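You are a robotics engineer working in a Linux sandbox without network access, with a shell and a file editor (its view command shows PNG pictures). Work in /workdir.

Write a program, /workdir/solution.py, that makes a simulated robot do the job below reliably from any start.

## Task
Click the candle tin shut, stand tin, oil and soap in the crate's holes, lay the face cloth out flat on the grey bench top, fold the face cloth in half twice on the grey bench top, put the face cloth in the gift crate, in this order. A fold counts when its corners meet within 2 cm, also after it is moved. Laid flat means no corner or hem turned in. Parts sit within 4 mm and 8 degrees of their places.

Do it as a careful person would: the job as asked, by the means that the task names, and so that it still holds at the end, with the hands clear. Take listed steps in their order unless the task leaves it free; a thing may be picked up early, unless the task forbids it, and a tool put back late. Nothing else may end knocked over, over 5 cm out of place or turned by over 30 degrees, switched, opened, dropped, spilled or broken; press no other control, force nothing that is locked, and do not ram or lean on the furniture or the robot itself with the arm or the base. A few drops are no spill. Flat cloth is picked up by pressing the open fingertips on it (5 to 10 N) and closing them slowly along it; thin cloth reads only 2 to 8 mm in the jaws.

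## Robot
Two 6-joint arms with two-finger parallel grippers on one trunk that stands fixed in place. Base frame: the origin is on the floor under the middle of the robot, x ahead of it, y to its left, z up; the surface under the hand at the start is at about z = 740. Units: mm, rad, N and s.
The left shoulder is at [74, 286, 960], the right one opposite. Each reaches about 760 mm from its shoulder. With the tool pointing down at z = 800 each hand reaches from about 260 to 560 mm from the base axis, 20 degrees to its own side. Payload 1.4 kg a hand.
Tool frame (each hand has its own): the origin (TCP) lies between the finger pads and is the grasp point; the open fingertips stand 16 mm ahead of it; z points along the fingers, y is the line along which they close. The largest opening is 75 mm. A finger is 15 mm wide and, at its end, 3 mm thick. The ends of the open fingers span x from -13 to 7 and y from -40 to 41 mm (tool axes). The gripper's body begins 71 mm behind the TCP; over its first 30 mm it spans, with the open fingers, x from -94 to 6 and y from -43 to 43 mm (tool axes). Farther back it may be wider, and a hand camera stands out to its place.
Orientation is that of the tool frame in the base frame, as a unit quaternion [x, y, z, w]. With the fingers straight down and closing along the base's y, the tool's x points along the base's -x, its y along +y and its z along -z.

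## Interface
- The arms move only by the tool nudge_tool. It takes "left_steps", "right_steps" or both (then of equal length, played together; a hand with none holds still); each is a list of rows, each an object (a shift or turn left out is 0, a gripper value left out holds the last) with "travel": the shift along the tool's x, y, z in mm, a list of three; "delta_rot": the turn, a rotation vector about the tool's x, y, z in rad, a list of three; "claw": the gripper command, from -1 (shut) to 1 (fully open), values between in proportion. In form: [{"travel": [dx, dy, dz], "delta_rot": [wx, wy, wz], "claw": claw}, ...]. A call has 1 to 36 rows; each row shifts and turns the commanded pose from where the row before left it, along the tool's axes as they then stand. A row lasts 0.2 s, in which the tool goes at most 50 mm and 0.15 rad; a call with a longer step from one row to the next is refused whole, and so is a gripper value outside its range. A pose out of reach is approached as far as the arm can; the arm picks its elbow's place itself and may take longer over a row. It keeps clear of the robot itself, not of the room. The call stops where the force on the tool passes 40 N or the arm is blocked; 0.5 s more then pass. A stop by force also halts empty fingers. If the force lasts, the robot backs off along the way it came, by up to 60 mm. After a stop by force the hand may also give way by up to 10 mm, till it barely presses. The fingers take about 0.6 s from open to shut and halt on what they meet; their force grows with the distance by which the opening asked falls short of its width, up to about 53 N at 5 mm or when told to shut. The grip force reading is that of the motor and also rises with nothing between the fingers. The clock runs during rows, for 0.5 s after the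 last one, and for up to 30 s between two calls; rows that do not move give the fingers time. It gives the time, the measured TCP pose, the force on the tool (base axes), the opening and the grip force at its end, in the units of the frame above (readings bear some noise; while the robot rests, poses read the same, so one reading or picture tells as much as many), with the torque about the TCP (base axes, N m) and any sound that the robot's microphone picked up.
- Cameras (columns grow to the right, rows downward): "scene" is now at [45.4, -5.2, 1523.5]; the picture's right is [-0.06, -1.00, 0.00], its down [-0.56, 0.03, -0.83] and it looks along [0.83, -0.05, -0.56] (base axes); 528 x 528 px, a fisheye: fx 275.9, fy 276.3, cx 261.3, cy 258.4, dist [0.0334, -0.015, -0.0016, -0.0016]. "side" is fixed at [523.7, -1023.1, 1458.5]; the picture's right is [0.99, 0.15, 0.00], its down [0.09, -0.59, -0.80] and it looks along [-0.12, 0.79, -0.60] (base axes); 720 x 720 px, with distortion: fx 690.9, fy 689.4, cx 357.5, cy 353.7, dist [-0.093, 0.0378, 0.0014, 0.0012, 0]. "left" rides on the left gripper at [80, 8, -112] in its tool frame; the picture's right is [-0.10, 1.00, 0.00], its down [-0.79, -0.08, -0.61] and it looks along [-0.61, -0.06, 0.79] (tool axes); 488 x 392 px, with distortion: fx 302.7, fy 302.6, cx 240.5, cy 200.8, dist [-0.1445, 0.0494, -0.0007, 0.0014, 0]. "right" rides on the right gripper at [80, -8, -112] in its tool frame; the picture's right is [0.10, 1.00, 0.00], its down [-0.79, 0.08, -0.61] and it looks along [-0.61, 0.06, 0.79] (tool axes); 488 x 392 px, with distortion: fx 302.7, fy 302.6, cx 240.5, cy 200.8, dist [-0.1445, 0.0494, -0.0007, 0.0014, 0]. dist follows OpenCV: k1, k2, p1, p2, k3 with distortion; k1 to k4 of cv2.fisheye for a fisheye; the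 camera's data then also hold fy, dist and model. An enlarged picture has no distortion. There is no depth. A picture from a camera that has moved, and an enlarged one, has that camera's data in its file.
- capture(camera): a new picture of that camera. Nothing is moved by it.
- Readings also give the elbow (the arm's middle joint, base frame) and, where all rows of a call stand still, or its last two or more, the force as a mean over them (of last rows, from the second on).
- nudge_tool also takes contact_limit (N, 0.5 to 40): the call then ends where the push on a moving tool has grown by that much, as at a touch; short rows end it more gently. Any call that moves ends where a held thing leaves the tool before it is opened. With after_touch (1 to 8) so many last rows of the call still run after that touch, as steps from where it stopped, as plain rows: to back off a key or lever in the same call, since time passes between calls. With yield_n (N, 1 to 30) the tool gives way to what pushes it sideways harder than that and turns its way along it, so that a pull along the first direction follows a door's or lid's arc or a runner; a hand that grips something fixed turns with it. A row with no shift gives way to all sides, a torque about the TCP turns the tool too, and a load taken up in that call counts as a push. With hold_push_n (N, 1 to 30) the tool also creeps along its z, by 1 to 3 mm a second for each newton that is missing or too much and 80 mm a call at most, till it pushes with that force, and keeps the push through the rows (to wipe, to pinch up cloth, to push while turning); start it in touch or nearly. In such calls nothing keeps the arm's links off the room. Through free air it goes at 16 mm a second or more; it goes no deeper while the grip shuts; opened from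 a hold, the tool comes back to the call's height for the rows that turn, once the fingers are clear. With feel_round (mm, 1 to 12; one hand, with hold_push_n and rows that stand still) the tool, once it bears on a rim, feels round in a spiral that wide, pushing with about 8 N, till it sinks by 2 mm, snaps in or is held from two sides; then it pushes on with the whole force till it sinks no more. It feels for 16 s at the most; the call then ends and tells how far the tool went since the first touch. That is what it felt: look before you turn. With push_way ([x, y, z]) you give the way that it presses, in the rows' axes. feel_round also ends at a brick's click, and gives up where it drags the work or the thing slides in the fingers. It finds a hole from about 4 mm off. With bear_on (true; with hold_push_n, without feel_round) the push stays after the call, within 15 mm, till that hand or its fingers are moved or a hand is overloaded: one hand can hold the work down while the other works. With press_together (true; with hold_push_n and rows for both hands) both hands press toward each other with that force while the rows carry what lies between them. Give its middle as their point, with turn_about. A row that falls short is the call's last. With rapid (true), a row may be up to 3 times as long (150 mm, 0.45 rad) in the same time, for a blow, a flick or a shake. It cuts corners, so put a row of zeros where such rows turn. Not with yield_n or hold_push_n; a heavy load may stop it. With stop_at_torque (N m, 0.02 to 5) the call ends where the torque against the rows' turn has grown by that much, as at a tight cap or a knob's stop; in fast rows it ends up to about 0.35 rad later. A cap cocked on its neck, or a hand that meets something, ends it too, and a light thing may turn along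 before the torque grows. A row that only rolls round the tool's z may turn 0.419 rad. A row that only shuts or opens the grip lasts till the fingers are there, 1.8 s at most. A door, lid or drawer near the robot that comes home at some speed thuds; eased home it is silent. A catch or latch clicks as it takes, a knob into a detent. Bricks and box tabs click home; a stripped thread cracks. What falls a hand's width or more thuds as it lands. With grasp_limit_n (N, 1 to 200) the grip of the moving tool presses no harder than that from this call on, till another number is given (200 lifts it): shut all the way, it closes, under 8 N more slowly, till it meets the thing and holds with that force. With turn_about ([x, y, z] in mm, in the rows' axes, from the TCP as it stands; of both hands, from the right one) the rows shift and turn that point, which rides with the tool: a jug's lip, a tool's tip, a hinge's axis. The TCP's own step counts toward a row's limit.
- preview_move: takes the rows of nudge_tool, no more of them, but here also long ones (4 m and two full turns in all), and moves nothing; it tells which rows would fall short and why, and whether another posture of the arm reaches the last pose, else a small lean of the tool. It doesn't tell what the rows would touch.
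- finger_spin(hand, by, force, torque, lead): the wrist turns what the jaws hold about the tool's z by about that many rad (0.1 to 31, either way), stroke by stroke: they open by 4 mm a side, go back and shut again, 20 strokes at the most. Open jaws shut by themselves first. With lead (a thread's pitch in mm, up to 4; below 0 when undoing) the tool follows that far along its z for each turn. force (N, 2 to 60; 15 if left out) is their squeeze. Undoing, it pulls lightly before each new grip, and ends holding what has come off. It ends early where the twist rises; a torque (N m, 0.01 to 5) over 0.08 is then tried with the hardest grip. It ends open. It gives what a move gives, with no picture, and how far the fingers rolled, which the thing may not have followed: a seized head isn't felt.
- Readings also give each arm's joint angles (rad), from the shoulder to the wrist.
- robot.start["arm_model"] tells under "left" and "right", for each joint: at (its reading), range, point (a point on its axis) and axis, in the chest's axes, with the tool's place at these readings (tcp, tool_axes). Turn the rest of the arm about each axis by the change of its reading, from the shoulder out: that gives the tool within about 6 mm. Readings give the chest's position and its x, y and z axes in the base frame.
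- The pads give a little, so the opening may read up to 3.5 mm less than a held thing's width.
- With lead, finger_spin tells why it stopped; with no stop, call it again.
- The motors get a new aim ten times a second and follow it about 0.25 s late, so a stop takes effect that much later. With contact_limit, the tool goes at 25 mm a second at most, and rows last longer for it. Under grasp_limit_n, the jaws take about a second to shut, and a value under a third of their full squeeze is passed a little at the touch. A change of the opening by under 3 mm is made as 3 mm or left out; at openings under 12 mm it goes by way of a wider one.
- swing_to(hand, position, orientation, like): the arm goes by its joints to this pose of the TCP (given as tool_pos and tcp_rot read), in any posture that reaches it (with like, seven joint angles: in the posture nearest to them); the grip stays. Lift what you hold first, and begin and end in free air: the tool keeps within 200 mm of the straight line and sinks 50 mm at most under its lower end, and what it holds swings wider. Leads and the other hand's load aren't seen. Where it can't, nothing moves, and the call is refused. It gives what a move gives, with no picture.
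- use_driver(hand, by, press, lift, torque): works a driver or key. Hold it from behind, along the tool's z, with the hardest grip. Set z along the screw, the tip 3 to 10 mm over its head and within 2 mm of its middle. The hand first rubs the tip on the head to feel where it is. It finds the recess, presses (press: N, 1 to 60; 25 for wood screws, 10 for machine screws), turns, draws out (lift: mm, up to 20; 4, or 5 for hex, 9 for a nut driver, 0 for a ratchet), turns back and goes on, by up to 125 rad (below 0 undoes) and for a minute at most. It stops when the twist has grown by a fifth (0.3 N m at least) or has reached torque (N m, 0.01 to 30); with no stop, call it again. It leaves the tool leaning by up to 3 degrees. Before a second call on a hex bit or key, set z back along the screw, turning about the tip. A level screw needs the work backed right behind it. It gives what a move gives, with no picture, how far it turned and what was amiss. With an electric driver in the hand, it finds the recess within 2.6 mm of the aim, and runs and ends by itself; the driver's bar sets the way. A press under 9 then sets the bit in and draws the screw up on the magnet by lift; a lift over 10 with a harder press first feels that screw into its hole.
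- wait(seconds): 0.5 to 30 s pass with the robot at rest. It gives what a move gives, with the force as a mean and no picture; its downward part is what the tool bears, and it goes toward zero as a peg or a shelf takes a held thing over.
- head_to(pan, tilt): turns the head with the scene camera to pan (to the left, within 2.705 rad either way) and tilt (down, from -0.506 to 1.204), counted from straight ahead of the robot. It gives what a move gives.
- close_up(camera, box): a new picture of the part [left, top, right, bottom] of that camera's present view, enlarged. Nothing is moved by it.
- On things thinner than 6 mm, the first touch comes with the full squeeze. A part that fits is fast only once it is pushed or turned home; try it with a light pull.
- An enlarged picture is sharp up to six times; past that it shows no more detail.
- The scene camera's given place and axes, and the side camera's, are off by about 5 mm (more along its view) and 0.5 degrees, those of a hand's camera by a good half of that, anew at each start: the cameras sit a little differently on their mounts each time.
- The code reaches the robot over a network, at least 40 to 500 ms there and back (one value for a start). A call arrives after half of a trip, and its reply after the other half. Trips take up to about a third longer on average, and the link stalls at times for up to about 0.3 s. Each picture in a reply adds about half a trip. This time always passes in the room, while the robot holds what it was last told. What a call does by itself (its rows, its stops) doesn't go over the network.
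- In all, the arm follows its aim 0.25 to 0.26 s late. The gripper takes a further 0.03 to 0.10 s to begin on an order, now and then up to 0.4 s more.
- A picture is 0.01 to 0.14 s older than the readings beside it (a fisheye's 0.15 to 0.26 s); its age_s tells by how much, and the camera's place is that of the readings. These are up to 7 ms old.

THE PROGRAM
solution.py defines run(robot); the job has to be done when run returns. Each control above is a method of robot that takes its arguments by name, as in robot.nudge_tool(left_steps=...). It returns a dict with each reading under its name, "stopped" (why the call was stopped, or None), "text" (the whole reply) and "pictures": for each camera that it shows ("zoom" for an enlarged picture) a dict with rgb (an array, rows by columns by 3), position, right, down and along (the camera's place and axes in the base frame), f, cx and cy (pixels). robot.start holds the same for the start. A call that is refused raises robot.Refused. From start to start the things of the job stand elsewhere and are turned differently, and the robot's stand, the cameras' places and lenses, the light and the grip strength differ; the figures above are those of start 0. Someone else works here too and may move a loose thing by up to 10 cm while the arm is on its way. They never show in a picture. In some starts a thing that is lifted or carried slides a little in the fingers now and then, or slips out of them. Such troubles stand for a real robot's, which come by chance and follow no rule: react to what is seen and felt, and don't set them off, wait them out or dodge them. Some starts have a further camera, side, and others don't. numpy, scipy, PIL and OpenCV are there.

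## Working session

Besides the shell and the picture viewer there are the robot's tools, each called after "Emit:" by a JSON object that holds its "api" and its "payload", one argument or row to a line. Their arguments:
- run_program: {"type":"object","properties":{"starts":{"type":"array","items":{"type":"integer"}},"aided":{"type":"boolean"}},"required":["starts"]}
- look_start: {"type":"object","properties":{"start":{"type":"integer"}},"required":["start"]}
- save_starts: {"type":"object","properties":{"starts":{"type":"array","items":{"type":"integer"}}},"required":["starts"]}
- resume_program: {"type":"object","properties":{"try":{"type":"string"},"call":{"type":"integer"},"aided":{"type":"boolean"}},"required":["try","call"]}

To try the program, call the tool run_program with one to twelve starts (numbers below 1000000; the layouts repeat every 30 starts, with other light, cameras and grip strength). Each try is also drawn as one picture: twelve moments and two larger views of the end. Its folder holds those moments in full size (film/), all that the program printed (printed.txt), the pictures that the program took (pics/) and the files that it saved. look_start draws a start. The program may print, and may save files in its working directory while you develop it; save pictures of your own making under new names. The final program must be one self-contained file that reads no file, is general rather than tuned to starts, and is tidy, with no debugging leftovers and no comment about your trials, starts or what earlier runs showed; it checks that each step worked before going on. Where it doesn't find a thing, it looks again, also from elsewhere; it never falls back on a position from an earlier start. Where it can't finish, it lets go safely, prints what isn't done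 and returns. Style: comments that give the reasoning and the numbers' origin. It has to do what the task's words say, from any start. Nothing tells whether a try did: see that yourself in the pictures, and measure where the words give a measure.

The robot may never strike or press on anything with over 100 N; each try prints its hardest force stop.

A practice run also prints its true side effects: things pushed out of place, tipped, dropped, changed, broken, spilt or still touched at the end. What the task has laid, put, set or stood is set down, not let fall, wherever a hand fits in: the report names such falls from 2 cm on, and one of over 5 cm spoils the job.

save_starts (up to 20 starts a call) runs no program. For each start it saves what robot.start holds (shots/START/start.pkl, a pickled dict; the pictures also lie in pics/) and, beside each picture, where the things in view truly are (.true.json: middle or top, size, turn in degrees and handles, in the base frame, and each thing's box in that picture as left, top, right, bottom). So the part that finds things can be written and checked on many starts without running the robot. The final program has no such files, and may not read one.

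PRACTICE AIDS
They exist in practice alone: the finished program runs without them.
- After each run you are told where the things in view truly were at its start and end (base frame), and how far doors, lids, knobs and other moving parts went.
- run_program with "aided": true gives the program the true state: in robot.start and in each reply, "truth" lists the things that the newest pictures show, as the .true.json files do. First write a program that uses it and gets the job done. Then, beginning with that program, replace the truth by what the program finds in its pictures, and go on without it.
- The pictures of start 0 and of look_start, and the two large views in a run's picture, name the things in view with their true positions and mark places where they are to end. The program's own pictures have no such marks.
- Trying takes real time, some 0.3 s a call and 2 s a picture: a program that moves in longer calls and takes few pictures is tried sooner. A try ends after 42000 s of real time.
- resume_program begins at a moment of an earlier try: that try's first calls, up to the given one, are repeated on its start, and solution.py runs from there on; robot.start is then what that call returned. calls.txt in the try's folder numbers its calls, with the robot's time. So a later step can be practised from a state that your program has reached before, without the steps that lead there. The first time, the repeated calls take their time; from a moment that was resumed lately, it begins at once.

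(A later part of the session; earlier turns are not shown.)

```bash
cd /workdir; cat src/50_placing*
```

```text
# -------------------------------------------------- moving the small things
# How high on each thing the fingertips reach. On the tin and the bottle they stay above the
# crate's rim when these stand in their holes, and on the soap above the block.
GRIP_HEIGHT = {LID: 2.5, OPEN_TIN: 20.0, TIN: 38.0, OIL: 36.0, SOAP: 20.5}
TILTS = np.array([0, 0.15, 0.3, 0.42, 0.54, 0.65, 0.75, 0.84, 0.92, 1.0])
SQUEEZE = 45.0                      # holds against a push of about 22 N
IN_HAND = np.array([3, 3, 3, 0.02, 0.03, 0.03])     # how a thing may shift in the fingers

# The arm, its TCP's pose in the thing's frame as it takes it and as it sets it down, and the target.
Transfer = namedtuple("Transfer", "arm take give target cost")


def grips_on(thing, askew=False):
    """TCP poses in a thing's frame, by tilt and azimuth, with the lowest part of the fingertips on
    its axis. A cube that is taken askew turns its faces to the jaws as they shut."""
    azimuths = np.arange(4) * np.pi / 2 if thing.square and not askew else np.arange(24) * np.pi / 12
    R = tool(azimuths, TILTS[:, None])
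    edge = np.minimum(TILTS / 0.7, 0.7)[:, None, None]
    height = GRIP_HEIGHT[thing] + 6 * (1 - edge) * abs(R[..., 2:, 0])
    return pose(height * UP - FINGERTIP * R[..., 2] - 6 * edge * R[..., 0], R)


def backed(T, by, up=0.0):
    """A hand's pose drawn back along its fingers, and raised."""
    return shifted(T, up * UP - by * T[..., :3, 2])


def hovering(T, thing):
    """The pose from which a hand looks at a thing before it takes it at T."""
    return backed(T, thing.height - GRIP_HEIGHT[thing] + 32, 12)


def aim_at(thing, T, askew):
    """The pose to aim for in taking a thing at T, and the opening. One that lies on its side may
    roll, and the pads have to reach down past its middle."""
    lying = lean_of(T) > 0.6
    return shifted(T, -8 * lying * UP), min(2 * thing.radius * (1 + 0.35 * askew) + 15 + 12 * lying, WIDE_OPEN)


def grip_costs(rig, arm, T, opening, but):
    """What it costs to have a hand at the poses T, and a little above and behind; infinite where
    the arm doesn't reach or touches something."""
    slack = np.minimum(arm.slack(T), np.minimum(arm.slack(backed(T, 0, 35)), arm.slack(backed(T, 55, 25))))
    cost, within = np.full(slack.shape, np.inf), slack > 0.04
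    if within.any():
        hand, T = hand_spheres(arm.side, opening), T[within]
        solids = rig.things(but) + rig.cloth + [rig.wall()]
        room = np.min([rig.room(arm, T, opening, rig.other(arm).rest, solids),
                       gap(moved_spheres(backed(T, 30, 8), hand), solids),
                       arm.leeway(backed(T, 0, 10)), arm.leeway(backed(T, 50, 12)),
                       gap(moved_spheres(T, hand[hand[:, 2] < -20]), rig.furniture()) - 2], 0)
        tightness = np.maximum(10 - room, 0) / 20 + 1.5 * np.maximum(0.3 - slack[within], 0)
        cost[within] = np.where(room > 1.5, tightness, np.inf)
    return cost


def plan_transfer(rig, thing, targets, costs=(0.0,), start=None, askew=False, most_tilt=1.0):
    """The cheapest Transfer of a thing, from its place or from `start`, to one of the targets, or
    None. An upright hand is the stiffest, so tilt costs."""
    takes, gives, plans = grips_on(thing, askew), grips_on(thing), []
    start, opening = aim_at(thing, rig.places[thing] if start is None else start, askew)
    for arm in rig.arms:
        taking = grip_costs(rig, arm, start @ takes, opening, [thing])
        taking += np.where(abs((start @ takes)[..., 2, 1]) < 0.1, 0, np.inf)        # the jaws stay level
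        if askew:
            taking += np.array([0, 0.1, 0.4, np.inf, 0.4, 0.1] * 4)
        for target, extra in zip(targets, costs) if np.isfinite(taking.min()) else ():
            giving = grip_costs(rig, arm, target @ gives, 2 * thing.radius + 7, [thing] + [OPEN_TIN] * (thing is LID))
            total = np.where(TILTS <= most_tilt, TILTS, np.inf) + taking.min(1) + giving.min(1) + extra
            k = np.argmin(total)
            plans.append(Transfer(arm, takes[k, taking[k].argmin()], gives[k, giving[k].argmin()], target, total[k]))
    return min([plan for plan in plans if np.isfinite(plan.cost)], key=lambda plan: plan.cost, default=None)


def plan_turn(rig, thing, targets, costs):
    """A thing that lies on its side can only be stood up from its top end. This is a Transfer that
    lays it down again at one of the targets, across the arm's reach, where that end is to be had."""
    place, opening = aim_at(thing, rig.places[thing], False)
    middle, yaw = apply(place, thing.middle), bearing(place[:3, 2])
    lying = inv(standing(middle, yaw)) @ rig.places[thing]
    laid = np.array([target @ pose(0 * UP, turn(2, way)) @ lying for target in targets for way in (-1.6, 1.6)])
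    plans = []
    for arm, flip, tilt in product(rig.arms, (0, np.pi), (0, 0.35, 0.7)):
        R = tool(yaw + flip, tilt)
        grip = inv(place) @ pose(middle - FINGERTIP * R[:, 2] + 4 * tilt * UP, R)
        first, *last = grip_costs(rig, arm, np.concatenate([place[None], laid]) @ grip, opening, [thing])
        totals = tilt + first + np.repeat(costs, 2) + last
        plans += [Transfer(arm, grip, grip, T, total) for T, total in zip(laid, totals)]
    plans = sorted([plan for plan in plans if np.isfinite(plan.cost)], key=lambda plan: plan.cost)[:20]
    pairs = [(plan, plan_transfer(rig, thing, targets, costs, plan.target)) for plan in plans]
    plans = [plan._replace(cost=plan.cost + then.cost + rig.chance.normal(0, 0.15)) for plan, then in pairs if then]
    return min(plans, key=lambda plan: plan.cost, default=None)


def plan_move(rig, thing, towards, avoid=()):
    """A Transfer of a thing to a free spot of the bench, in the head's sight and near a point. It
    is kept from the edges, in case it topples."""
    grid = np.stack(np.meshgrid(*[np.arange(50 - half, half - 45, 25) for half in BENCH]), -1).reshape(-1, 2)
    spots = apply(rig.bench, at_height(grid, 10))
    room = distance(spots, rig.things(but=[thing]) + rig.cloth + list(avoid)) - thing.radius
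    costs = norm(spots[:, :2] - towards[:2]) / 300 + np.maximum(60 - room, 0) / 50
    costs += np.maximum(100 - (BENCH - abs(grid)).min(-1), 0) / 150
    costs += np.maximum(np.min([norm((spots - arm_base(side))[:, :2]) for side in (1, -1)], 0) - 450, 0) / 150
    best = [k for k in np.argsort(costs) if room[k] > 22 and distance(spots[k] + 120 * UP, OWN_BODY) > 90][:60:6]
    targets = [standing(spots[k], bearing(spots[k] - arm_base(np.sign(spots[k, 1]) or 1))) for k in best]
    plan = plan_transfer(rig, thing, targets, costs[best])
    if plan is None and thing.square:
        return plan_transfer(rig, thing, targets, costs[best], askew=True)
    if plan is None and lean_of(rig.places[thing]) > 0.6:
        return plan_turn(rig, thing, targets, costs[best])
    return plan


def settle(rig, arm, T, **options):
    """Goes to a pose, and then takes out what the soft joints have left."""
    return rig.move({arm: T}, 20, **options) or norm((T - arm.T)[:3, 3]) > 0.4 and rig.move({arm: T})


def take(rig, thing, plan):
    """Looks at a thing from just above, grips it and lifts it."""
    arm, width, known = plan.arm, 2 * thing.radius, rig.places[thing]
    rig.travel({arm: hovering(known @ plan.take, thing), rig.other(arm): rig.other(arm).rest}, WIDE_OPEN)
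    fit = locate(rig, rig.hand_close_view(arm, apply(known, thing.middle), 75), thing, [known], 20, 4, 0.42)
    if fit is None or norm((fit.T - known)[:3, 3]) > 16:
        del rig.places[thing]
        if thing in (TIN, OIL):         # one that lies pointing away from the head looks much like one that stands
            look_by_hand(rig, arm, [thing])
        raise Trouble(f"the {thing.name} is not where it was")
    rig.places[thing] = fit.T if thing.square or lean_of(known) > 0.6 else pose(fit.T[:3, 3], known[:3, :3])
    T, opening = aim_at(thing, rig.places[thing], thing.square)
    rig.move({arm: backed(T @ plan.take, thing.height - GRIP_HEIGHT[thing] + 8, 3)}, 20, opening)
    if settle(rig, arm, T @ plan.take, contact_limit=8) and norm((T @ plan.take - arm.T)[:3, 3]) > 4:
        rig.move({arm: hovering(T @ plan.take, thing)}, 20)
        raise Trouble(f"the fingers met something on their way to the {thing.name}")
    rig.still([arm], [-1, None], grasp_limit_n=SQUEEZE)
    log("gripped", thing.name, arm.opening, "off", (inv(arm.T) @ T @ plan.take)[:3, 3], arm.force)  #D
    if abs(arm.opening + 1.5 - width) > 4:
        release(rig, arm, thing)
        raise Trouble(f"the {thing.name} is not squarely in the fingers")
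    # The jaws centre it, and its own turn no longer matters: it counts as held the way it is to be set down.
    arm.held, arm.grip = thing, inv(arm.T) @ rig.places.pop(thing) @ plan.take @ inv(plan.give)
    arm.grip[1, 3] = 0.0
    arm.grip[:3, :3] = plan.give[:3, :3].T
    rig.move({arm: [backed(arm.T, 0, 10), backed(arm.T, 15, 35)]}, 15)
    check_hold(rig, arm)


def release(rig, arm, thing):
    """Opens the fingers just clear of a thing and draws them back."""
    arm.held = None
    rig.still([arm], [claw_for(max(arm.opening + 1.5, 2 * thing.radius) + 7), None], grasp_limit_n=200)
    T = arm.T
    if rig.move({arm: [backed(T, 12, 8), hovering(T, thing)]}, 15):
        rig.move({arm: backed(T, 12, thing.height + 15)}, 15)


def check_hold(rig, arm):
    """Measures how the thing sits in the fingers, where it may have slid or swung."""
    thing, T = arm.held, arm.T @ arm.grip
    if arm.opening < 2 * thing.radius - 6:
        raise Trouble(f"the {thing.name} slipped out of the fingers")
    view = rig.hand_close_view(arm, apply(T, thing.middle), 62)
    if thing is LID and OPEN_TIN in rig.places:     # copper before copper shows no outline
        view.screens += [apply(rig.places[OPEN_TIN], 1.15 * hull) for hull in OPEN_TIN.hulls]
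    evidence, spread = evidence_for(rig, view, thing), IN_HAND * (1, 1, 1, 1, 1, thing.square)
    fit = max([fit_edges(view, thing, T, spread, (), None, 2.5), fit_edges(view, thing, T, spread, (), evidence, 13),
               fit_edges(view, thing, T, spread * (3, 1, 3, 1, 5, 1), (), evidence, 20)],
              key=lambda fit: fit.share - 0.015 * norm((fit.T - T)[:3, 3]) - lean_of(inv(T) @ fit.T))
    log("hold", thing.name, fit.share, "shift", (fit.T - T)[:3, 3], "lean", np.degrees(lean_of(fit.T)), np.sqrt(np.diag(fit.covariance))[:3])  #D
    if fit.share > 0.35:
        arm.grip = inv(arm.T) @ fit.T


def sight_base(rig, arm, base, spot, guess=np.eye(4)):
    """Measures the crate or the open tin from close by. Gives the small move from where it is known
    to be to where this hand sees it, for which `guess` is a first try, and how well that fits."""
    known, others = rig.places[base], rig.things(but=[base]) + rig.cloth * (arm.held is None)
    view = rig.hand_close_view(arm, spot, 130 if base is CRATE else 60)
    view.screens += arm.held.bodies(arm.T @ arm.grip) if arm.held else []
    if base is CRATE:
        fit = max([fit_edges(view, base, snap_edges(view, base, guess @ known, others, reach), PLACED, others, None, 4)
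                   for reach in (5, 10, 20)], key=lambda fit: fit.share - 0.01 * norm((fit.T - guess @ known)[:3, 3]))
    else:
        fit = locate(rig, view, base, [known], 14, 3)
    if fit is None:
        return guess, 0.0
    seen = fit.T if base is CRATE else pose(fit.T[:3, 3], known[:3, :3])
    log("seat", base.name, fit.share, "shift", apply(seen @ inv(known), spot) - spot, np.degrees([yaw_of(fit.T) - yaw_of(known), lean_of(fit.T)]))  #D
    return seen @ inv(known), fit.share


def leading(T, push):
    """The aim at which a hand stays at T while it pushes straight down with so many newtons. Its
    wrist is soft, so a tilted hand would else shove the work away along its fingers."""
    lead = 2.3 * push * T[..., 2:3, 2] * T[..., :3, 2] * (1, 1, 0)
    return pose(T[..., :3, 3] + lead, rotmat(np.cross(lead, UP) / 240) @ T[..., :3, :3])


def push_down(rig, arm, push, rows, before=0.0):
    """Lowers a hand till it pushes with a force, or changes its push from what it was before."""
    T = arm.T
    track = between(T, leading(T, push - before), 4)[np.minimum(np.arange(rows), 3)]
    rig.play({arm: track}, hold_push_n=push, push_way=downward([arm]))
    log("pushed", push, (arm.T - T)[:3, 3], arm.force, rig.heard)  #D


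def set_down(rig, arm, target):
    """Sets the held thing on the bench and lets go. One that lies may roll, and is looked for again."""
    thing = arm.held
    rig.travel({arm: backed(target @ inv(arm.grip), 10, 30)})
    check_hold(rig, arm)
    rig.move({arm: backed(target @ inv(arm.grip), 0, 9)}, 10, contact_limit=12)
    push_down(rig, arm, 2.0, 7)
    if lean_of(target) < 0.6:
        rig.places[thing] = standing((arm.T @ arm.grip)[:2, 3], yaw_of(arm.T @ arm.grip))
    release(rig, arm, thing)


def give_up_hold(rig, arm, back):
    """After trouble: puts what the hand still holds back at the place that it came from."""
    if arm.held and arm.opening > 2 * arm.held.radius - 6:
        rig.move({arm: backed(arm.T, 10, 25)}, 12)
        set_down(rig, arm, back)
    elif arm.held:
        arm.held = None
        rig.still([arm], [1, None], grasp_limit_n=200)


def carry_to(rig, thing, plan, deliver):
    """Takes a thing and has `deliver` set it down; if that fails it is put back, wholly on the bench."""
    inside = np.r_[BENCH - thing.radius - 6, 0]
    spot = apply(rig.bench, np.clip(apply(inv(rig.bench), rig.places[thing][:3, 3]), -inside, inside))
    back = standing(spot[:2], yaw_of(rig.places[thing] @ plan.take @ inv(plan.give)))
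    log("transfer", thing.name, plan.arm.name, fmt(rig.places[thing] @ plan.take), "->", fmt(plan.target @ plan.give), plan.cost)  #D
    try:
        take(rig, thing, plan)
        deliver(rig, plan.arm, plan.target)
    finally:
        give_up_hold(rig, plan.arm, plan.target if deliver is set_down else back)


def move_thing(rig, thing, towards, avoid=()):
    """Moves a thing nearer to a point; or, if no hand gets at it, one of its neighbours away from it."""
    place = rig.places[thing]
    gaps = {other: norm((T - place)[:2, 3]) for other, T in rig.places.items()
            if other is not CRATE and not is_seated(rig, other)}
    for other in sorted(gaps, key=gaps.get):
        around = [solid(place, z=(-10, 100), radius=125)] * (other is not thing)
        plan = gaps[other] < 140 and plan_move(rig, other, towards, list(avoid) + around)
        if plan:
            return carry_to(rig, other, plan, set_down)
    raise NoWay(f"no hand can move the {thing.name}")


def entries(rig, arm, target, mouth):
    """Ways into a seat whose mouth lies so far above the target, the easiest first. Its play is
    under 1 mm, less than the arm's error. So the thing is tipped, and its low edge is let down 4 mm
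    clear of the rim, swept against it, righted, and eased off it again. The soft wrist takes up
    what the sweep goes too far. The arm errs most along its reach, so that is the way to sweep."""
    thing, ways = arm.held, []
    slant, outward = np.sqrt(2) if thing.square else 1.0, bearing(target[:3, 3] - arm_base(arm.side))
    reach, tip = slant * thing.radius, 0.21 if thing is OIL else 0.16
    corners = yaw_of(target) + np.pi / 4 + np.arange(4) * np.pi / 2
    for angle in corners if thing.square else outward + np.arange(8) * np.pi / 4:
        low = at_height(heading(angle), 0)
        sweep = -low if thing is LID else low       # a lid goes round its neck
        keys = [(-4 * slant, 4, tip), (8, 4, tip), (6, 4, 0), (-5, 4, 0), (0, 4, 0), (-4, -6, tip), (0, -8, tip)]
        way = np.array([pose(target[:3, 3] + reach * low + out * sweep + (mouth + up) * UP,
                             rotmat(lean * np.cross(UP, low)))
                        @ pose(-reach * low, target[:3, :3]) @ inv(arm.grip) for out, up, lean in keys])
        hand = moved_spheres(way, hand_spheres(arm.side, arm.opening))
        room = min(gap(hand, rig.things(but=[OPEN_TIN]) + rig.furniture()).min(), arm.leeway(way).min() + 2, 6)
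        ease = min(room / 6, arm.slack(way).min() / 0.12)
        if ease > 0:
            ways.append((ease + 0.3 * np.cos(2 * (angle - outward)) + 0.05 * sweep[:2] @ heading(outward), way[:5]))
    ways.sort(key=lambda pair: -pair[0])
    return [way for _, way in ways[:4]] or [backed(target @ inv(arm.grip), 0, mouth + 4)[None].repeat(5, 0)]


def put_in(rig, arm, base, target, mouth):
    """Sets the held thing into its seat on the crate or the open tin. Both are measured in the same
    hand's pictures, so that the arm's errors drop out. The joints have some play, so a correction
    is checked by another look. Gives the target as seen."""
    spot = target[:3, 3] if base is CRATE else apply(rig.places[base], base.middle)
    for attempt in range(4):
        over = backed(target @ inv(arm.grip), 45, mouth + 10)
        if attempt:
            rig.move({arm: [backed(arm.T, 0, 24), over]}, 15)
        else:
            rig.travel({arm: over})
        check_hold(rig, arm)
        shift, share = sight_base(rig, arm, base, spot)
        if share < 0.45:
            raise Trouble(f"the {base.name} is not where it was")
        seen = shift @ target
        ways = entries(rig, arm, seen, mouth)
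        way = ways[attempt % len(ways)]
        rig.move({arm: [backed(way[0], 4, 14), way[0]]}, 12)
        for _ in range(3 * (base is CRATE)):
            better, fit = sight_base(rig, arm, base, spot, shift)
            if fit < min(share - 0.08, 0.72):       # from so near, too little of the crate may show
                break
            way, seen = better @ target @ inv(seen) @ way, better @ target
            aside = at_height(heading(bearing(way[0, :3, 3] - arm_base(arm.side)) + np.pi / 2), 0)
            miss = (way[0] - arm.T)[:3, 3] @ aside
            log("  aim", (way[0] - arm.T)[:3, 3], miss)  #D
            if abs(miss) < 1.3:
                break
            rig.move({arm: shifted(arm.T, miss * aside)})
        way = leading(shifted(way, UP * (arm.T - way[0])[2, 3]), 3.0)
        keys = [arm.T, *way[[0, 0, 1, 2, 3, 4, 4]]]
        track = np.concatenate([between(A, B, n) for A, B, n in zip(keys, keys[1:], (1, 4, 7, 5, 8, 3, 3))])
        rig.play({arm: track}, hold_push_n=3.0, push_way=downward([arm]))
        log("entered", arm.held.name, len(ways), np.degrees(tool_angles(way[0, :3, :3]) - tool_angles(way[-1, :3, :3])), (arm.T @ arm.grip - seen)[:3, 3], np.degrees(lean_of(arm.T @ arm.grip)), arm.force)  #D
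        if (arm.T @ arm.grip - seen)[2, 3] < 7:
            return seen
    raise Trouble(f"the {arm.held.name} did not go into its place")


def insert(rig, arm, target):
    """Stands the held thing in its hole, and looks that it is there."""
    thing = arm.held
    seen = put_in(rig, arm, CRATE, target, CRATE.BLOCK_TOP - CRATE.FLOOR)
    seen = shifted(seen, (arm.T @ arm.grip - seen)[:3, 3] * (1, 1, 0))      # the sweep may have dragged the crate
    release(rig, arm, thing)
    view, others = rig.hand_close_view(arm, apply(seen, thing.middle), 62), rig.things(but=[CRATE])
    others += CRATE.solids(seen @ inv(target) @ rig.places[CRATE])
    fit = max([fit_edges(view, thing, seen, PLACED / 2, others, evidence, window)
               for evidence, window in ((None, 4), (evidence_for(rig, view, thing), 13))], key=lambda fit: fit.share)
    log("seated", thing.name, fit.share, (fit.T - seen)[:3, 3], np.degrees(lean_of(fit.T)))  #D
    if fit.share < 0.3 or norm((fit.T - seen)[:3, 3]) > 11:
        raise Trouble(f"the {thing.name} is not seen standing in its hole")
    rig.places[thing] = target


def push_home(rig, arm, before, pushes):
    """Pushes with one force after the other till a click is heard, and takes the push off again."""
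    for push in pushes:
        if "snap" not in rig.heard:
            push_down(rig, arm, push, 10, before)
            before = push
    push_down(rig, arm, 1.0, 7, before)
    return "snap" in rig.heard


def put_lid_on(rig, arm, target):
    """Sets the held lid on the tin, and pushes it home as hard as the fingers hold it."""
    rig.heard = ""
    put_in(rig, arm, OPEN_TIN, target, OPEN_TIN.height - LID_SEAT)
    rig.lid_on, rig.tin_shut = True, push_home(rig, arm, 3.0, (11, 19))
    rig.places[TIN] = rig.places.pop(OPEN_TIN)
    release(rig, arm, LID)


def press_lid(rig):
    """Presses the middle of the lid with the shut fingers, harder and harder, till it clicks."""
    known, presses = rig.places[TIN], shifted(grips_on(LID), UP * (TIN.height - GRIP_HEIGHT[LID]))
    costs = np.array([grip_costs(rig, arm, known @ presses, WIDE_OPEN, [TIN]) + TILTS[:, None] for arm in rig.arms])
    if not np.isfinite(costs.min()):
        raise NoWay("no hand can press on the lid")
    k, tilt, azimuth = np.unravel_index(np.argmin(costs), costs.shape)
    arm, press = rig.arms[k], presses[tilt, azimuth]
    rig.travel({arm: backed(known @ press, 25, 12), rig.other(arm): rig.other(arm).rest}, WIDE_OPEN)
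    fit = locate(rig, rig.hand_close_view(arm, apply(known, TIN.middle), 75), TIN, [known], 20, 4)
    if fit is None:
        del rig.places[TIN]
        raise Trouble("the tin is not where it was")
    T = pose(fit.T[:3, 3], known[:3, :3]) @ press
    rig.move({arm: backed(T, 0, 12)}, 20, 0.0, rest=2)
    push_down(rig, arm, 4.0, 8)
    rig.tin_shut = push_home(rig, arm, 4.0, (19, 25, 30))
    rig.move({arm: [backed(T, 0, 14), backed(T, 25, 16)]}, 15)
    if not rig.tin_shut:
        raise Trouble("the lid did not click")
```

```bash
cd /workdir; cat src/80_job.py; cat src/52_crate.py
```

```text
# ------------------------------------------------------------------ the job
PATIENCE = 2400.0                   # s after which the cloth is not begun again; a round takes some 250


def loose_things(rig):
    return [OIL, SOAP] + ([TIN] if rig.lid_on else [OPEN_TIN, LID])


def cloth_is_near(rig):
    return distance(cloth_points(rig), rig.things()).min() < 200


def clear_cloth(rig, avoid=()):
    """Carries the cloth away from the crate, the small things and the solids to `avoid`, lifting it
    straight up. Tells whether there was a place for it."""
    outline = look_at_cloth(rig)
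    home = apply(flat_sites(rig, but=rig.places)[0][0], (135, 0, 0))[:2]
    corners = sorted(outline.corners, key=lambda c: rig.chance.normal(0, 0.3) - c.merit)[:5]
    plans = (plan_corner_lay(rig, corner, home, 0.0, room, avoid) for room, corner in product((80, 45, 22), corners))
    carry = next(filter(None, plans), None) or plan_fetch(rig, outline, home, avoid)
    if carry:
        log_carry(carry)  #D
        carry.run().let_go(APART)
    return bool(carry)


def clear_crate(rig, things):
    """Slides the crate away from things that are too close to it for the fingers."""
    goals = nearby_crates(rig)
    spots = apply(inv(goals), [apply(rig.places[thing], thing.middle) for thing in things])[..., :2]
    slide_crate(rig, goals, np.maximum(130 - (abs(spots) - (CRATE.X, CRATE.Y)).max(-1), 0).sum(-1) / 15, 2.0)


def cover_tin(rig):
    """Puts the lid on the tin; or first brings the one that is the harder to reach nearer."""
    places = {LID: rig.places[LID], OPEN_TIN: shifted(rig.places[OPEN_TIN], UP * LID_SEAT)}
    plan = plan_transfer(rig, LID, [places[OPEN_TIN]], most_tilt=0.45)
    if plan and plan.cost < 0.75:
        return carry_to(rig, LID, plan, put_lid_on)
    aloft = {thing: shifted(T, UP * 80) for thing, T in places.items()}
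    plans = {LID: plan_transfer(rig, LID, [aloft[LID]]),
             OPEN_TIN: plan_transfer(rig, LID, [places[OPEN_TIN]], start=aloft[OPEN_TIN])}
    easy, hard = sorted(places, key=lambda thing: plans[thing].cost if plans[thing] else np.inf)
    move_thing(rig, hard, at_height([350, np.clip(places[easy][1, 3], -300, 300)], 0))


def stand_in_hole(rig, thing):
    """Puts a thing in its hole; or first nearer to the hand that reaches the hole; or slides the
    crate so that its holes come within reach. Tilted by more than 31 degrees, a hand's camera is
    too low to see a hole well; after a failure, it is to be more upright still."""
    seat = seat_of(rig, thing)
    side = min((1, -1), key=lambda side: norm(seat[:3, 3] - arm_base(side)))
    handy = arm_base(side) + 330 * unit(seat[:3, 3] - arm_base(side))
    start = standing(handy, bearing(handy - arm_base(side)), TABLE + 100)
    holes = [HOLES[other.name] for other in (TIN, OIL, SOAP) if not is_seated(rig, other)]
    reach, tilts = (520, (0.45, 0.55, 0.65, 1.0)) if rig.trouble else (560, (0.55, 0.65, 1.0))
    for tilt in tilts:
        plan, fresh = [plan_transfer(rig, thing, [seat], start=T, most_tilt=tilt) for T in (None, start)]
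        if plan and (not fresh or plan.cost < fresh.cost + 0.6):
            return carry_to(rig, thing, plan, insert)
        if fresh:
            return move_thing(rig, thing, handy)
        goals = nearby_crates(rig)
        costs = beyond_reach(goals, holes, reach) / 25 + np.minimum(room_costs(rig, goals), 5) / 2
        if beyond_reach(rig.places[CRATE], holes, reach) > 20 and plan_drag(rig, goals, costs, 2.0):
            return slide_crate(rig, goals, costs, 2.0)
    raise NoWay(f"no hand can stand the {thing.name} in its hole")


def fill_crate(rig):
    """Shuts the tin and stands the three things in their holes. Each round looks afresh and does
    the next thing that is needed, so whatever went wrong or was moved is simply done again. Where
    that leads nowhere, the cloth or the crate is taken to be in the way."""
    failures = setbacks = cleared = 0
    for _ in range(30):
        blocked, missing = isinstance(rig.trouble, NoWay) or failures % 3 == 2, []
        with rig.attempt():
            missing = look_round(rig, loose_things(rig))
            todo = [thing for thing in (TIN, OIL, SOAP) if not is_seated(rig, thing)]
            if not todo:
                return
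            close = [thing for thing in loose_things(rig) if thing in rig.places and not is_seated(rig, thing)
                     and distance(apply(rig.places[thing], thing.middle), swept([rig.places[CRATE]])) < 90]
            if missing or blocked and cleared < 2 and cloth_is_near(rig):
                clear_cloth(rig)
                cleared += 1
            elif close and isinstance(rig.trouble, NoWay) and failures % 2 == 0:
                clear_crate(rig, close)
            elif not rig.lid_on:
                cover_tin(rig)
            elif not rig.tin_shut:
                press_lid(rig)
            else:
                stand_in_hole(rig, todo[0])
        failures = failures + 1 if rig.trouble else 0
        setbacks += bool(rig.trouble) + 2 * bool(missing)
        budget()  #D
        if setbacks > 14:
            break
    raise rig.trouble or Trouble(f"the {missing[0].name} is nowhere to be seen" if missing else "nothing helped")


def room_costs(rig, crates):
    """For each pose of the crate, what it costs to fold the cloth beside it and to reach its bay."""
    sites, costs = flat_sites(rig, but=rig.places)
    spots = apply(sites[::4], np.vstack([HEMS[::2], at_height([(325, -150), (325, 0), (325, 150)], 10)]))
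    gaps = [(abs(apply(inv(crates), points)[..., :2]) - (CRATE.X, CRATE.Y)).max(-1).min(-1) for points in spots]
    folding = np.where(np.less(gaps, 35), np.inf, costs[::4, None] + np.maximum(np.subtract(70, gaps), 0) / 30).min(0)
    return folding + beyond_reach(crates, [BAY], 500) / 20


def make_room(rig):
    """Slides the crate if it stands where the cloth has to be folded, or its bay is out of reach."""
    for _ in range(5):
        with rig.attempt():
            look_round(rig, [])
            goals = np.concatenate([rig.places[CRATE][None], nearby_crates(rig)])
            costs = room_costs(rig, goals)
            log("room", costs[0], costs.min())  #D
            better = np.where(costs < costs[0] - 1.5, costs, np.inf)
            if costs[0] < costs.min() + 2.5 or not plan_drag(rig, goals, better, 2.0):
                return
            slide_crate(rig, goals, better, 2.0)


def pack_cloth(rig):
    """Lays the cloth flat, folds it twice and puts it in the crate. If its corners are not seen to
    meet, all that is done again; each time a little less certainty is asked for."""
    for wanted in (0.85, 0.8, 0.75, 0.65, 0.55, 0.45, 0.35, 0.2, 0.1):
        misplaced = isinstance(rig.trouble, NoWay)
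        with rig.attempt():
            make_room(rig)
            stack, chance = fold_again(rig, fold_once(rig, lay_flat(rig, misplaced)))
            if chance > 0.55 * wanted and square_up(rig, stow(rig, stack)) > wanted:
                return
            raise Trouble("the folded cloth's corners do not meet")
        if rig.time > PATIENCE:
            break
    raise rig.trouble


def run(robot):
    rig = Rig(robot)
    steps = [(survey, "finding the bench and the crate"),
             (fill_crate, "shutting the tin and standing tin, oil and soap in the crate"),
             (pack_cloth, "laying the cloth flat, folding it twice and putting it in the crate")]
    for k, (step, _) in enumerate(steps):
        with rig.attempt():
            step(rig)
        if rig.trouble:
            print(f"Stopped, as {rig.trouble}. Not done:", "; ".join(words for _, words in steps[k:]))
            break
    if rig.crate_home is not None:
        with rig.attempt():
            restore_crate(rig)
        if rig.trouble:
            print("Not done: sliding the crate back to its place")
    with rig.attempt():
        rig.travel({arm: arm.rest for arm in rig.arms}, WIDE_OPEN)


# ------------------------------------------------------- sliding the crate
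# Where the crate's holes or bay are out of reach, or it stands where the cloth is to be folded, a
# hand pinches its wall and slides it over the bench. At the end it is slid back.
WALL_OPENING = 19.0

Drag = namedtuple("Drag", "arm grip path blocking cloth_met cost")


def wall_grips():
    """TCP poses in the crate's frame with the jaws across a wall and the fingertips above the block."""
    x, y = CRATE.X - CRATE.WALL / 2, CRATE.Y - CRATE.WALL / 2
    spots = [((along * x, side * y), 0.0) for side in (1, -1) for along in (-0.8, -0.4, 0, 0.35, 0.78)]
    spots += [((side * x, along * y), np.pi / 2) for side in (1, -1) for along in (-0.72, -0.35, 0, 0.35, 0.72)]
    grips = [(at_height(xy, CRATE.BLOCK_TOP + 3), tool(line + way, tilt))
             for xy, line in spots for way in (0, np.pi) for tilt in (0, 0.3, 0.55, 0.75, 0.9)]
    return np.array([pose(tips - FINGERTIP * R[:, 2] + 6 * abs(R[2, 0]) * UP, R) for tips, R in grips])


def swept(path):
    return [solid(T, (-CRATE.X, CRATE.X), (-CRATE.Y, CRATE.Y), (-10, 100)) for T in path]


def overhang(rig, crates):
    """How far the crate, at each of these poses, stands out beyond the bench's edges."""
    return (abs(apply(inv(rig.bench) @ crates, CRATE.hulls[0][:4])[..., :2]) - BENCH).max((-1, -2))


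def cloth_points(rig):
    return np.array([at_height((x, y) + turn(2, yaw)[:2, :2] @ p, TABLE + 10) for x, y, yaw, a, b, *_ in rig.cloth
                     for p in along_loop(rectangle(a, b, 0)[:, :2], 25)[0]]).reshape(-1, 3)


def plan_drag(rig, goals, costs, clearing=np.inf):
    """The cheapest straight slide of the crate to one of the goals, or None. Loose things that it
    would meet cost extra, as they have to be moved first, and cloth on the bench costs `clearing`."""
    crate, grips = rig.places[CRATE], wall_grips()
    loose = [thing for thing in rig.places if thing is not CRATE and not is_seated(rig, thing)]
    cloth = cloth_points(rig)
    cloth = cloth[:0] if len(cloth) and distance(cloth.mean(0), swept([crate])) < 0 else cloth
    costs = costs + norm((goals - crate)[:, :3, 3]) / 500 + swerve(crate, goals) / 2
    costs = np.where(overhang(rig, goals) < max(overhang(rig, crate), -12) + 2, costs, np.inf)
    # The best grip is upright, away from the cloth, and near the line of the slide, where it bears the least twist.
    handicap = 0.5 * np.arcsin(norm(grips[:, :2, 2]))
    handicap += 1.5 * (distance(at_height(fingertips(crate @ grips)[:, :2], TABLE + 10), rig.cloth + [rig.wall()]) < 14)
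    choices = {}
    for arm in rig.arms:
        within = np.nonzero(np.minimum(arm.slack(crate @ grips), arm.slack(backed(crate @ grips, 25, 30))) > 0.04)[0]
        room = rig.room(arm, crate @ grips[within], WALL_OPENING, rig.other(arm).rest,
                        rig.things() + rig.cloth + [rig.wall()]) if len(within) else np.zeros(0)
        choices[arm] = within[room > 1.5]
    best = Drag(None, None, None, None, None, np.inf)
    for goal, cost in sorted(zip(goals, costs), key=lambda pair: pair[1])[:400]:
        if cost >= best.cost:
            break
        path = np.concatenate([crate[None], between(crate, goal, int(rows_needed(crate, goal, 30)) + 2)])

        def met(points, radius):
            return distance(points, swept(path[1:])) < np.minimum(distance(points, swept(path[:1])) - 2, radius + 25)

        blocking = [thing for thing in loose if met(apply(rig.places[thing], thing.middle), 1.3 * thing.radius)]
        cloth_met = met(cloth, 0).any()
        cost += 0.8 * len(blocking) + (clearing if cloth_met else 0)
        for arm, ks in choices.items() if cost < best.cost else ():
            lever = abs(cross2(grips[ks, :2, 3], unit((inv(crate) @ goal)[:2, 3])))
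            slack = arm.slack(path[:, None] @ grips[ks]).min(0)
            total = cost + handicap[ks] + lever / 300 + np.where(slack > 0.04, 0, np.inf)
            solids = rig.things(but=[thing for thing in rig.places if thing not in loose or thing in blocking])
            for k in np.argsort(total)[:4]:
                if total[k] < best.cost and rig.room(arm, path @ grips[ks[k]], WALL_OPENING, rig.other(arm).rest,
                                                     solids + [rig.wall()]).min() > 8:
                    best = Drag(arm, grips[ks[k]], path, blocking, cloth_met, total[k])
    return best if best.arm else None


def nearby_crates(rig):
    """Poses that the crate might be slid to, clear of the robot's shoulder plate above the bench."""
    rng, crate, n = np.random.default_rng(4), rig.places[CRATE], 8000
    size = rng.uniform(0.15, 1, n)
    crates = pose(crate[:3, 3] + at_height(rng.normal(0, 190, (n, 2)) * size[:, None], 0),
                  turn(2, yaw_of(crate) + rng.uniform(-1.3, 1.3, n) * size))
    rim = at_height(along_loop(CRATE.lines[0], 50)[0], 120)
    return crates[(distance(apply(crates, rim), OWN_BODY).min(-1) > 45) & (overhang(rig, crates) < 30)]


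def slide_crate(rig, goals, costs, clearing=np.inf):
    """Slides the crate to the best of the goals; if something is in the way, moves that instead."""
    drag = plan_drag(rig, goals, costs, clearing)
    if drag is None:
        raise NoWay("the crate cannot be slid to a better place")
    if drag.cloth_met and clear_cloth(rig, swept(drag.path)):      # else the crate pushes it aside
        return
    if drag.blocking:
        return move_thing(rig, drag.blocking[0], rig.places[drag.blocking[0]][:3, 3], swept(drag.path))
    arm, crate = drag.arm, rig.places[CRATE]
    log("drag", arm.name, fmt(crate @ drag.grip), fmt(crate), "->", fmt(drag.path[-1]), drag.cost)  #D
    T = crate @ drag.grip
    rig.travel({arm: backed(T, 25, 30), rig.other(arm): rig.other(arm).rest}, WALL_OPENING)
    shift, share = sight_base(rig, arm, CRATE, fingertips(T))
    if share < 0.35:
        raise Trouble("the crate is not where it was")
    T = shifted(T, (shift @ T - T)[:3, 3] * (1, 1, 0))
    rig.crate_home = crate if rig.crate_home is None else rig.crate_home
    seated = [thing for thing in (TIN, OIL, SOAP) if is_seated(rig, thing)]
    try:
        rig.move({arm: backed(T, 8, 14)}, 20)
        if settle(rig, arm, T, contact_limit=8):
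            raise Trouble("the fingers met something at the crate's wall")
        rig.still([arm], [-1, None], grasp_limit_n=200)
        log("wall", arm.opening, arm.force)  #D
        if not 1.5 < arm.opening < CRATE.WALL + 3:
            raise Trouble("the crate's wall is not in the fingers")
        hold = inv(crate) @ arm.T
        rig.move({arm: drag.path[1:] @ hold}, 16)
        rig.move({arm: drag.path[-1] @ hold}, 16)
        log("dragged", arm.opening, arm.force, fmt(arm.T @ inv(hold)))  #D
        rig.places[CRATE] = standing((arm.T @ inv(hold))[:2, 3], yaw_of(arm.T @ inv(hold)))
        rig.places.update({thing: seat_of(rig, thing) for thing in seated})
    finally:
        rig.still([arm], [claw_for(WALL_OPENING), None])
        rig.move({arm: [backed(arm.T, 8, 18), backed(arm.T, 25, 35)]}, 15)


def beyond_reach(crates, points, reach):
    """By how much points of the crate, at each of its poses, are farther than `reach` from both arms."""
    spots = apply(crates, at_height(points, 0))[..., :2]
    return np.maximum(np.min([norm(spots - arm_base(side)[:2]) for side in (1, -1)], 0) - reach, 0).sum(-1)


def restore_crate(rig):
    """Slides the crate back to well within the 5 cm and 30 degrees allowed."""
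    for _ in range(7):
        with rig.attempt():
            look_round(rig, [])
            home, crate = rig.crate_home, rig.places[CRATE]
            if norm((crate - home)[:3, 3]) < 25 and swerve(home, crate) < 0.25:
                return
            goals = np.concatenate([between(crate, home, 30)[15:], nearby_crates(rig)])
            slide_crate(rig, goals, norm((goals - home)[:, :3, 3]) / 25 + 4 * swerve(home, goals))
    raise Trouble("the crate is not back in its place")
```

```bash
cd /workdir; cat src/65_laying.py
```

```text
# ---------------------------------------------------- laying the cloth flat
SQUARE = [(-15, -150), (285, -150), (285, 150), (-15, 150)]        # the flat cloth, from its held hem
HEMS = at_height(along_loop(np.array(SQUARE, float), 30)[0], 10)
HANDY = np.array([400.0, 80.0])     # where both hands reach the flat cloth best
INSET = 13.0            # a pinch this far from a hem has its outer finger on the bench beside it
UNROLL = (12, 3, 4)     # the drift with which such a pinch is let go
APART = (0, 14, 0)


def folding_costs(rig, middles):
    """What it costs the two hands to fold a cloth along the x of frames at its middle. It may come
    to lie 20 mm off, so they keep well away from the robot's body."""
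    total = abs(yaw_of(middles) + 0.1) * 1.2
    for arm, (x, free) in product(rig.arms, ((-130, 0.0), (115, 1.0))):
        options = [holding(arm, middles, (x, 132 * arm.side), R, free, 0.0, 0.08) for R, _ in closing_along(0)]
        total = total + np.min([cost + np.maximum(32 - arm.leeway(T), 0) ** 2 / 200 for T, cost in options], 0)
    return total


def can_lay(rig, sites):
    """On which of the sites two hands can lay a hem down, clear of the wall, the robot and each other."""
    frames, left = stations(sites, [(325, 330), (0, 2)]), np.sign(sites[:, 1, 1])[:, None, None]
    options = []
    for arm in rig.arms:
        options.append([holding(arm, frames, left * (0, 132 * arm.side), R, 1.0, 0.6, 0.16)
                        for R, _ in closing_along(0)])
        for T, cost in options[-1]:
            cost[(gap(arm.body(T, 38.0), [rig.wall()]) < (9, WALL_ROOM + 2)) | (arm.leeway(T) < 9)] = np.inf
    return np.any([(np.isfinite(a + b) & (apart(rig.arms[0], A, rig.arms[1], B, 38.0) > 9)).all(-1)
                   for (A, a), (B, b) in product(*options)], 0)


def flat_sites(rig, but=()):
    """Places for the flat cloth, and their costs: those of folding it there, away from the robot."""
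    sites = free_sites(rig, SQUARE, [(350, -150), (350, 150)], HANDY, but=but)
    middles = apply(sites, [(135, 0, 0)])[:, 0]
    yaws = wrap(yaw_of(sites) + 0.3, QUARTER) - 0.3
    costs = folding_costs(rig, standing(middles, yaws)) + norm(middles[:, :2] - HANDY) / 100
    costs += np.maximum(70 - distance(apply(sites, HEMS), rig.things(but)).min(-1), 0) / 30
    best = np.argsort(costs)[:np.isfinite(costs).sum()]
    best = best[np.unique(np.geomspace(1, len(best), 700).astype(int) - 1)] if len(best) else best
    best = best[can_lay(rig, sites[best])] if len(best) else best
    if not len(best):
        raise NoWay("there is no room on the bench for the cloth within both hands' reach")
    return sites[best], costs[best]


def corner_spot(corner, hem, reach):
    """Where to pinch a corner, next to its edge `hem`, with fingertips that stand within `reach`."""
    inward = np.array([-hem[1], hem[0]]) * (1 if hem is corner.first else -1)
    if corner.angle < 1.1:          # a narrow tip is simply taken between the fingers
        return corner.xy + (reach + 8) * hem + 12 * inward
    return corner.xy + reach * (hem / np.tan(min(corner.angle, 2.0) / 2) + inward)


def hem_pairs(outline):
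    """Pairs of corners with what may be a hem between them, each with its merit. One of them may
    be turned under: that still opens the cloth far enough to show a better hem."""
    pairs = []
    for a, b in permutations(outline.corners, 2):
        length, edge = norm(b.xy - a.xy), outline.edge(a.index, b.index)
        bow = abs(cross2(edge - a.xy, unit(b.xy - a.xy))).max()
        if CLOTH - 90 < length < CLOTH + 15 and bow < 38:
            merit = np.clip(sorted((a.merit, b.merit)), -1, 2.5) @ (0.6, 0.4)
            if outline.area > 0.8 * CLOTH ** 2:
                merit -= abs(a.angle - QUARTER) + abs(b.angle - QUARTER)
            pairs.append((merit - bow / 25 - max(CLOTH - 15 - length, 0) / 50, a, b))
    return pairs


def plan_hem_lay(rig, outline, a, b, sites, costs, across=0.2):
    """Both hands take a hem by its corners, let the cloth hang and draw it out over the bench."""
    opening = 38.0 if outline.area > 0.8 * CLOTH ** 2 else 33.0
    spots = [corner_spot(a, a.first, opening / 2 + 5), corner_spot(b, b.second, opening / 2 + 5)]
    start = standing(np.mean(spots, 0), bearing(spots[1] - spots[0]) + QUARTER)
    half = norm(spots[1] - spots[0]) / 2
    # The ridge that a pinch raises takes some cloth; wrinkles in the hem give some back.
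    wide = half - 8 + np.clip((CLOTH - norm(b.xy - a.xy)) / 2, 0, 6)
    grips = closing_along(0) + closing_along(QUARTER, across)       # it buckles badly on the bias
    pinches = [Pinch((0, side * half), (0, side * wide), grips, opening) for side in (1, -1)]
    # The hands travel farther than they sink, so that the cloth is drawn taut behind them.
    lay = [(325, 330), (320, 285), (265, 240), (185, 160), (110, 82), (55, 30), (22, 10), (0, 2)]
    return plan_carry(rig, start, pinches, [(5, 40), (60, 180), (90, 320)],
                      sites, costs + 0.5 * (sites[:, 0, 0] > 0), lay, 0.6)


def plan_turn_over(rig, a, b, sites, costs):
    """Takes a hem of the open cloth and lays it out upside down. The hem's flap then lies on top,
    where it unrolls by itself, and the next hem to be taken is the other one."""
    start = edge_frame(a.xy, b.xy) @ pose([INSET, 0, 0])
    half = norm(b.xy - a.xy) / 2 - 16
    pinches = [Pinch((0, side * half), (0, side * (half + 2)), closing_along(0), 36.0) for side in (1, -1)]
    lay = [(-315, 320), (-310, 275), (-255, 230), (-178, 155), (-105, 82), (-52, 36), (-20, 20), (0, 14)]
    sites = sites @ pose([29, 0, 0], turn(2, np.pi))
    return plan_carry(rig, start, pinches, [(5, 40), (50, 180), (60, 315)],
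                      sites, costs + 0.5 * swerve(start, sites), lay, 0.3)


def plan_corner_lay(rig, corner, home, askew, clearance=22, avoid=()):
    """One hand lets the cloth hang from a corner. Drawn out sideways from there it lies doubled
    along its diagonal, as a triangle with two hems free."""
    inward = unit(corner.first + corner.second)
    start = standing(corner.xy + 29 * inward, bearing(inward))
    grips = closing_along(QUARTER, askew) + closing_along(QUARTER / 2, 0.5) + closing_along(-QUARTER / 2, 0.5)
    plans = []
    for side in (1, -1):        # the side of the track on which the triangle's apex comes to lie
        triangle = [(-20, 0), (255, 125 * side), (385, -135 * side)]
        sites = free_sites(rig, triangle, [(440, -70), (440, 70)], home, clearance, avoid=avoid)
        costs = norm(apply(sites, [(200, 0, 0)])[:, 0, :2] - home) / 100 + 1 - side * sites[:, :2, 1] @ unit(home)
        best, yaw = np.argsort(costs)[:200], -side * QUARTER
        lay = [(420, 410, yaw), (420, 350, yaw), (330, 220, yaw),
               (220, 110, 0.9 * yaw), (100, 35, 0.7 * yaw), (0, 8, 0.5 * yaw)]
        plans.append(plan_carry(rig, start, [Pinch((0, 0), (0, 0), grips, 36.0)],
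                                [(5, 40), (60, 200), (100, 400)], sites[best], costs[best], lay))
    return cheapest(plans)


def plan_fetch(rig, outline, home, avoid=()):
    """Where no corner is to be had, as in the crate, one hand takes the cloth by its middle and
    sets it down in the open. The fingertips begin above a stack of four layers."""
    start = standing(outline.centre, yaw_of(rig.places[CRATE]), TABLE + 17)
    sites = free_sites(rig, rectangle(100, 100, 0)[:, :2], [(140, -60), (140, 60)], home, avoid=avoid)
    costs = norm(sites[:, :2, 3] - home) / 100 + 0.2 * swerve(start, sites)
    best = np.argsort(costs)[:200]
    return plan_carry(rig, start, [Pinch((0, 0), (0, 0), tilted_along(0) + tilted_along(QUARTER), 65.0)],
                      [(0, 40), (0, 270)], sites[best], costs[best], [(60, 280), (50, 110), (0, 30)])


def smooth_corners(rig, outline):
    """Strokes the ends of the shortest hem apart, where pinches have left it wrinkled."""
    k = np.argmin(outline.sides)
    points = np.roll(outline.rim[outline.quad], -k, 0)
    for corner, other, beyond in (points[[0, 1, 3]], points[[1, 0, 2]]):
        out = unit(corner - other)
        stroke(rig, corner - 14 * out + 12 * unit(beyond - corner), out * ((CLOTH - outline.sides[k]) / 2 + 4), LAYER)


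def rate_corners(rig, outline, last, missed):
    """Adds what is known to the corners' merits. Hung from any point, the cloth's lowest point is a
    real corner: so the end away from the `last` hold comes next. Spots that were `missed` are shunned."""
    def rated(corner):
        misses = sum(norm(spots - corner.xy).min() < 60 for spots in missed)
        known = [norm(xy - corner.xy) < 60 for xy in rig.real_corners]
        return corner._replace(merit=corner.merit + (1.5 if any(known) else -0.7 * bool(known)) - 0.5 * misses ** 2)

    outline.corners = [rated(corner) for corner in outline.corners]
    return sorted(outline.corners, key=lambda c: rig.chance.normal(0, 0.2) - c.merit + 2 * (norm(c.xy - last) < 60))


def plan_opening(rig, outline, sites, costs, last, stuck, missed):
    """The next carry that opens the cloth, by a hem if one shows and else by a corner, and the
    drift to let go with. `stuck` counts the carries that have changed nothing."""
    corners, home = rate_corners(rig, outline, last, missed), apply(sites[0], (135, 0, 0))[:2]
    opened, noise = outline.area > 0.8 * CLOTH ** 2, 0.1 + 0.2 * min(stuck, 2)
    pairs = [(merit + rig.chance.normal(0, noise) - 2 * (norm((a.xy + b.xy) / 2 - last) < 90), a, b)
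             for merit, a, b in hem_pairs(outline)]
    pairs = [pair for pair in pairs if pair[0] > -1.3 and len(missed) < 3]
    for _, a, b in sorted(pairs, key=lambda pair: -pair[0])[:4]:
        log("hem", a.xy, b.xy, _)  #D
        if opened and (carry := plan_turn_over(rig, a, b, sites, costs)):
            return carry, UNROLL
        if (opened or stuck % 3 < 2) and (carry := plan_hem_lay(rig, outline, a, b, sites, costs)):
            return carry, APART
    for corner in corners[:5] if len(missed) % 5 < 4 else ():
        log("corner", corner.xy, corner.merit)  #D
        if carry := plan_corner_lay(rig, corner, home, len(missed) % 2):
            return carry, APART
    if carry := plan_fetch(rig, outline, home):
        return carry, APART
    raise NoWay("no hand can lay the cloth out from where it lies")


def lay_flat(rig, anew=False):
    """Lays the cloth out again and again until it is seen to lie flat; with `anew` at least once."""
    sites, costs = flat_sites(rig)
    last, missed, stuck, area, smoothed = np.zeros(2), [], 0, 0.0, anew
    for k in range(12):
        outline = look_at_cloth(rig)
        if outline.lies_flat() and k >= anew:
            return outline
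        budget()  #D
        smoothed = not smoothed and outline.lies_flat(40)
        if smoothed:
            with rig.attempt():
                smooth_corners(rig, outline)
            continue
        stuck = stuck + 1 if abs(outline.area - area) < 0.08 * CLOTH ** 2 else 0
        area = outline.area
        carry, drift = plan_opening(rig, outline, sites, costs, last, stuck, missed)
        log_carry(carry)  #D
        with rig.attempt():
            carry.run().let_go(drift)
            last, rig.real_corners = carry.site[:2, 3], []
        missed = missed + [np.array([fingertips(way[2])[:2] for way in carry.down.values()])] if rig.trouble else []
    raise Trouble("the cloth would not lie flat")
```

```bash
cd /workdir; head -c 600 runs/045_start110/calls.txt; echo; sed -n 85,135p runs/045_start110/calls.txt | cut -c1-200; ls runs/045_start110 runs/045_start110/film
```

```text
1 2.3 s swing_to
2 3.7 s swing_to
3 5.3 s head_to
4 6.8 s wait
5 7.1 s capture
6 7.8 s capture
7 8.5 s close_up
8 15.3 s nudge_tool
9 16.9 s wait
10 17.2 s capture
11 17.8 s close_up
12 20.2 s nudge_tool
13 21.7 s wait
14 22.0 s capture
15 22.5 s close_up
16 25.4 s nudge_tool
17 26.9 s wait
18 27.2 s capture
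19 27.7 s close_up
20 30.4 s nudge_tool
21 31.8 s wait
22 32.2 s capture
23 32.7 s close_up
24 35.6 s nudge_tool
25 37.0 s wait
26 37.4 s capture
27 37.9 s close_up
28 42.2 s nudge_tool
29 46.4 s nudge_tool
30 47.8 s wait
31 48.1 s capture
32 48.7 s close_up
33 51.9 s nudge_tool
34 53.4 s 
85 130.0 s close_up
86 131.5 s nudge_tool
87 133.4 s nudge_tool
88 134.5 s nudge_tool
89 136.4 s nudge_tool
90 138.1 s nudge_tool
91 139.6 s wait
92 139.9 s close_up
93 143.3 s nudge_tool
94 144.7 s wait
95 145.1 s close_up
96 145.7 s close_up
97 148.0 s nudge_tool
98 149.5 s wait
99 149.8 s close_up
100 157.4 s nudge_tool
101 158.8 s nudge_tool
102 160.7 s nudge_tool
103 162.1 s wait
104 162.5 s close_up
105 168.1 s nudge_tool
106 169.5 s wait
107 169.9 s close_up
108 170.8 s capture
109 174.2 s nudge_tool
110 175.7 s wait
111 176.0 s close_up
112 177.5 s nudge_tool
113 180.4 s nudge_tool
114 181.5 s nudge_tool
115 183.0 s nudge_tool
116 184.7 s nudge_tool
117 186.1 s wait
118 186.4 s close_up
119 188.5 s nudge_tool
120 190.1 s nudge_tool
121 192.8 s nudge_tool
122 194.3 s wait
123 194.6 s close_up
124 195.4 s capture
125 196.0 s close_up
126 204.3 s nudge_tool
127 205.8 s wait
128 206.1 s close_up
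129 207.8 s nudge_tool
130 210.8 s nudge_tool
131 211.8 s nudge_tool
132 213.5 s nudge_tool
133 215.2 s nudge_tool
134 216.7 s wait
135 217.0 s close_up
runs/045_start110:
calls.txt
film
film.png
pics
printed.txt
solution.py

runs/045_start110/film:
00_0s.png
01_27s.png
02_74s.png
03_99s.png
04_140s.png
05_190s.png
06_276s.png
07_353s.png
08_413s.png
09_465s.png
10_532s.png
11_580s.png
```

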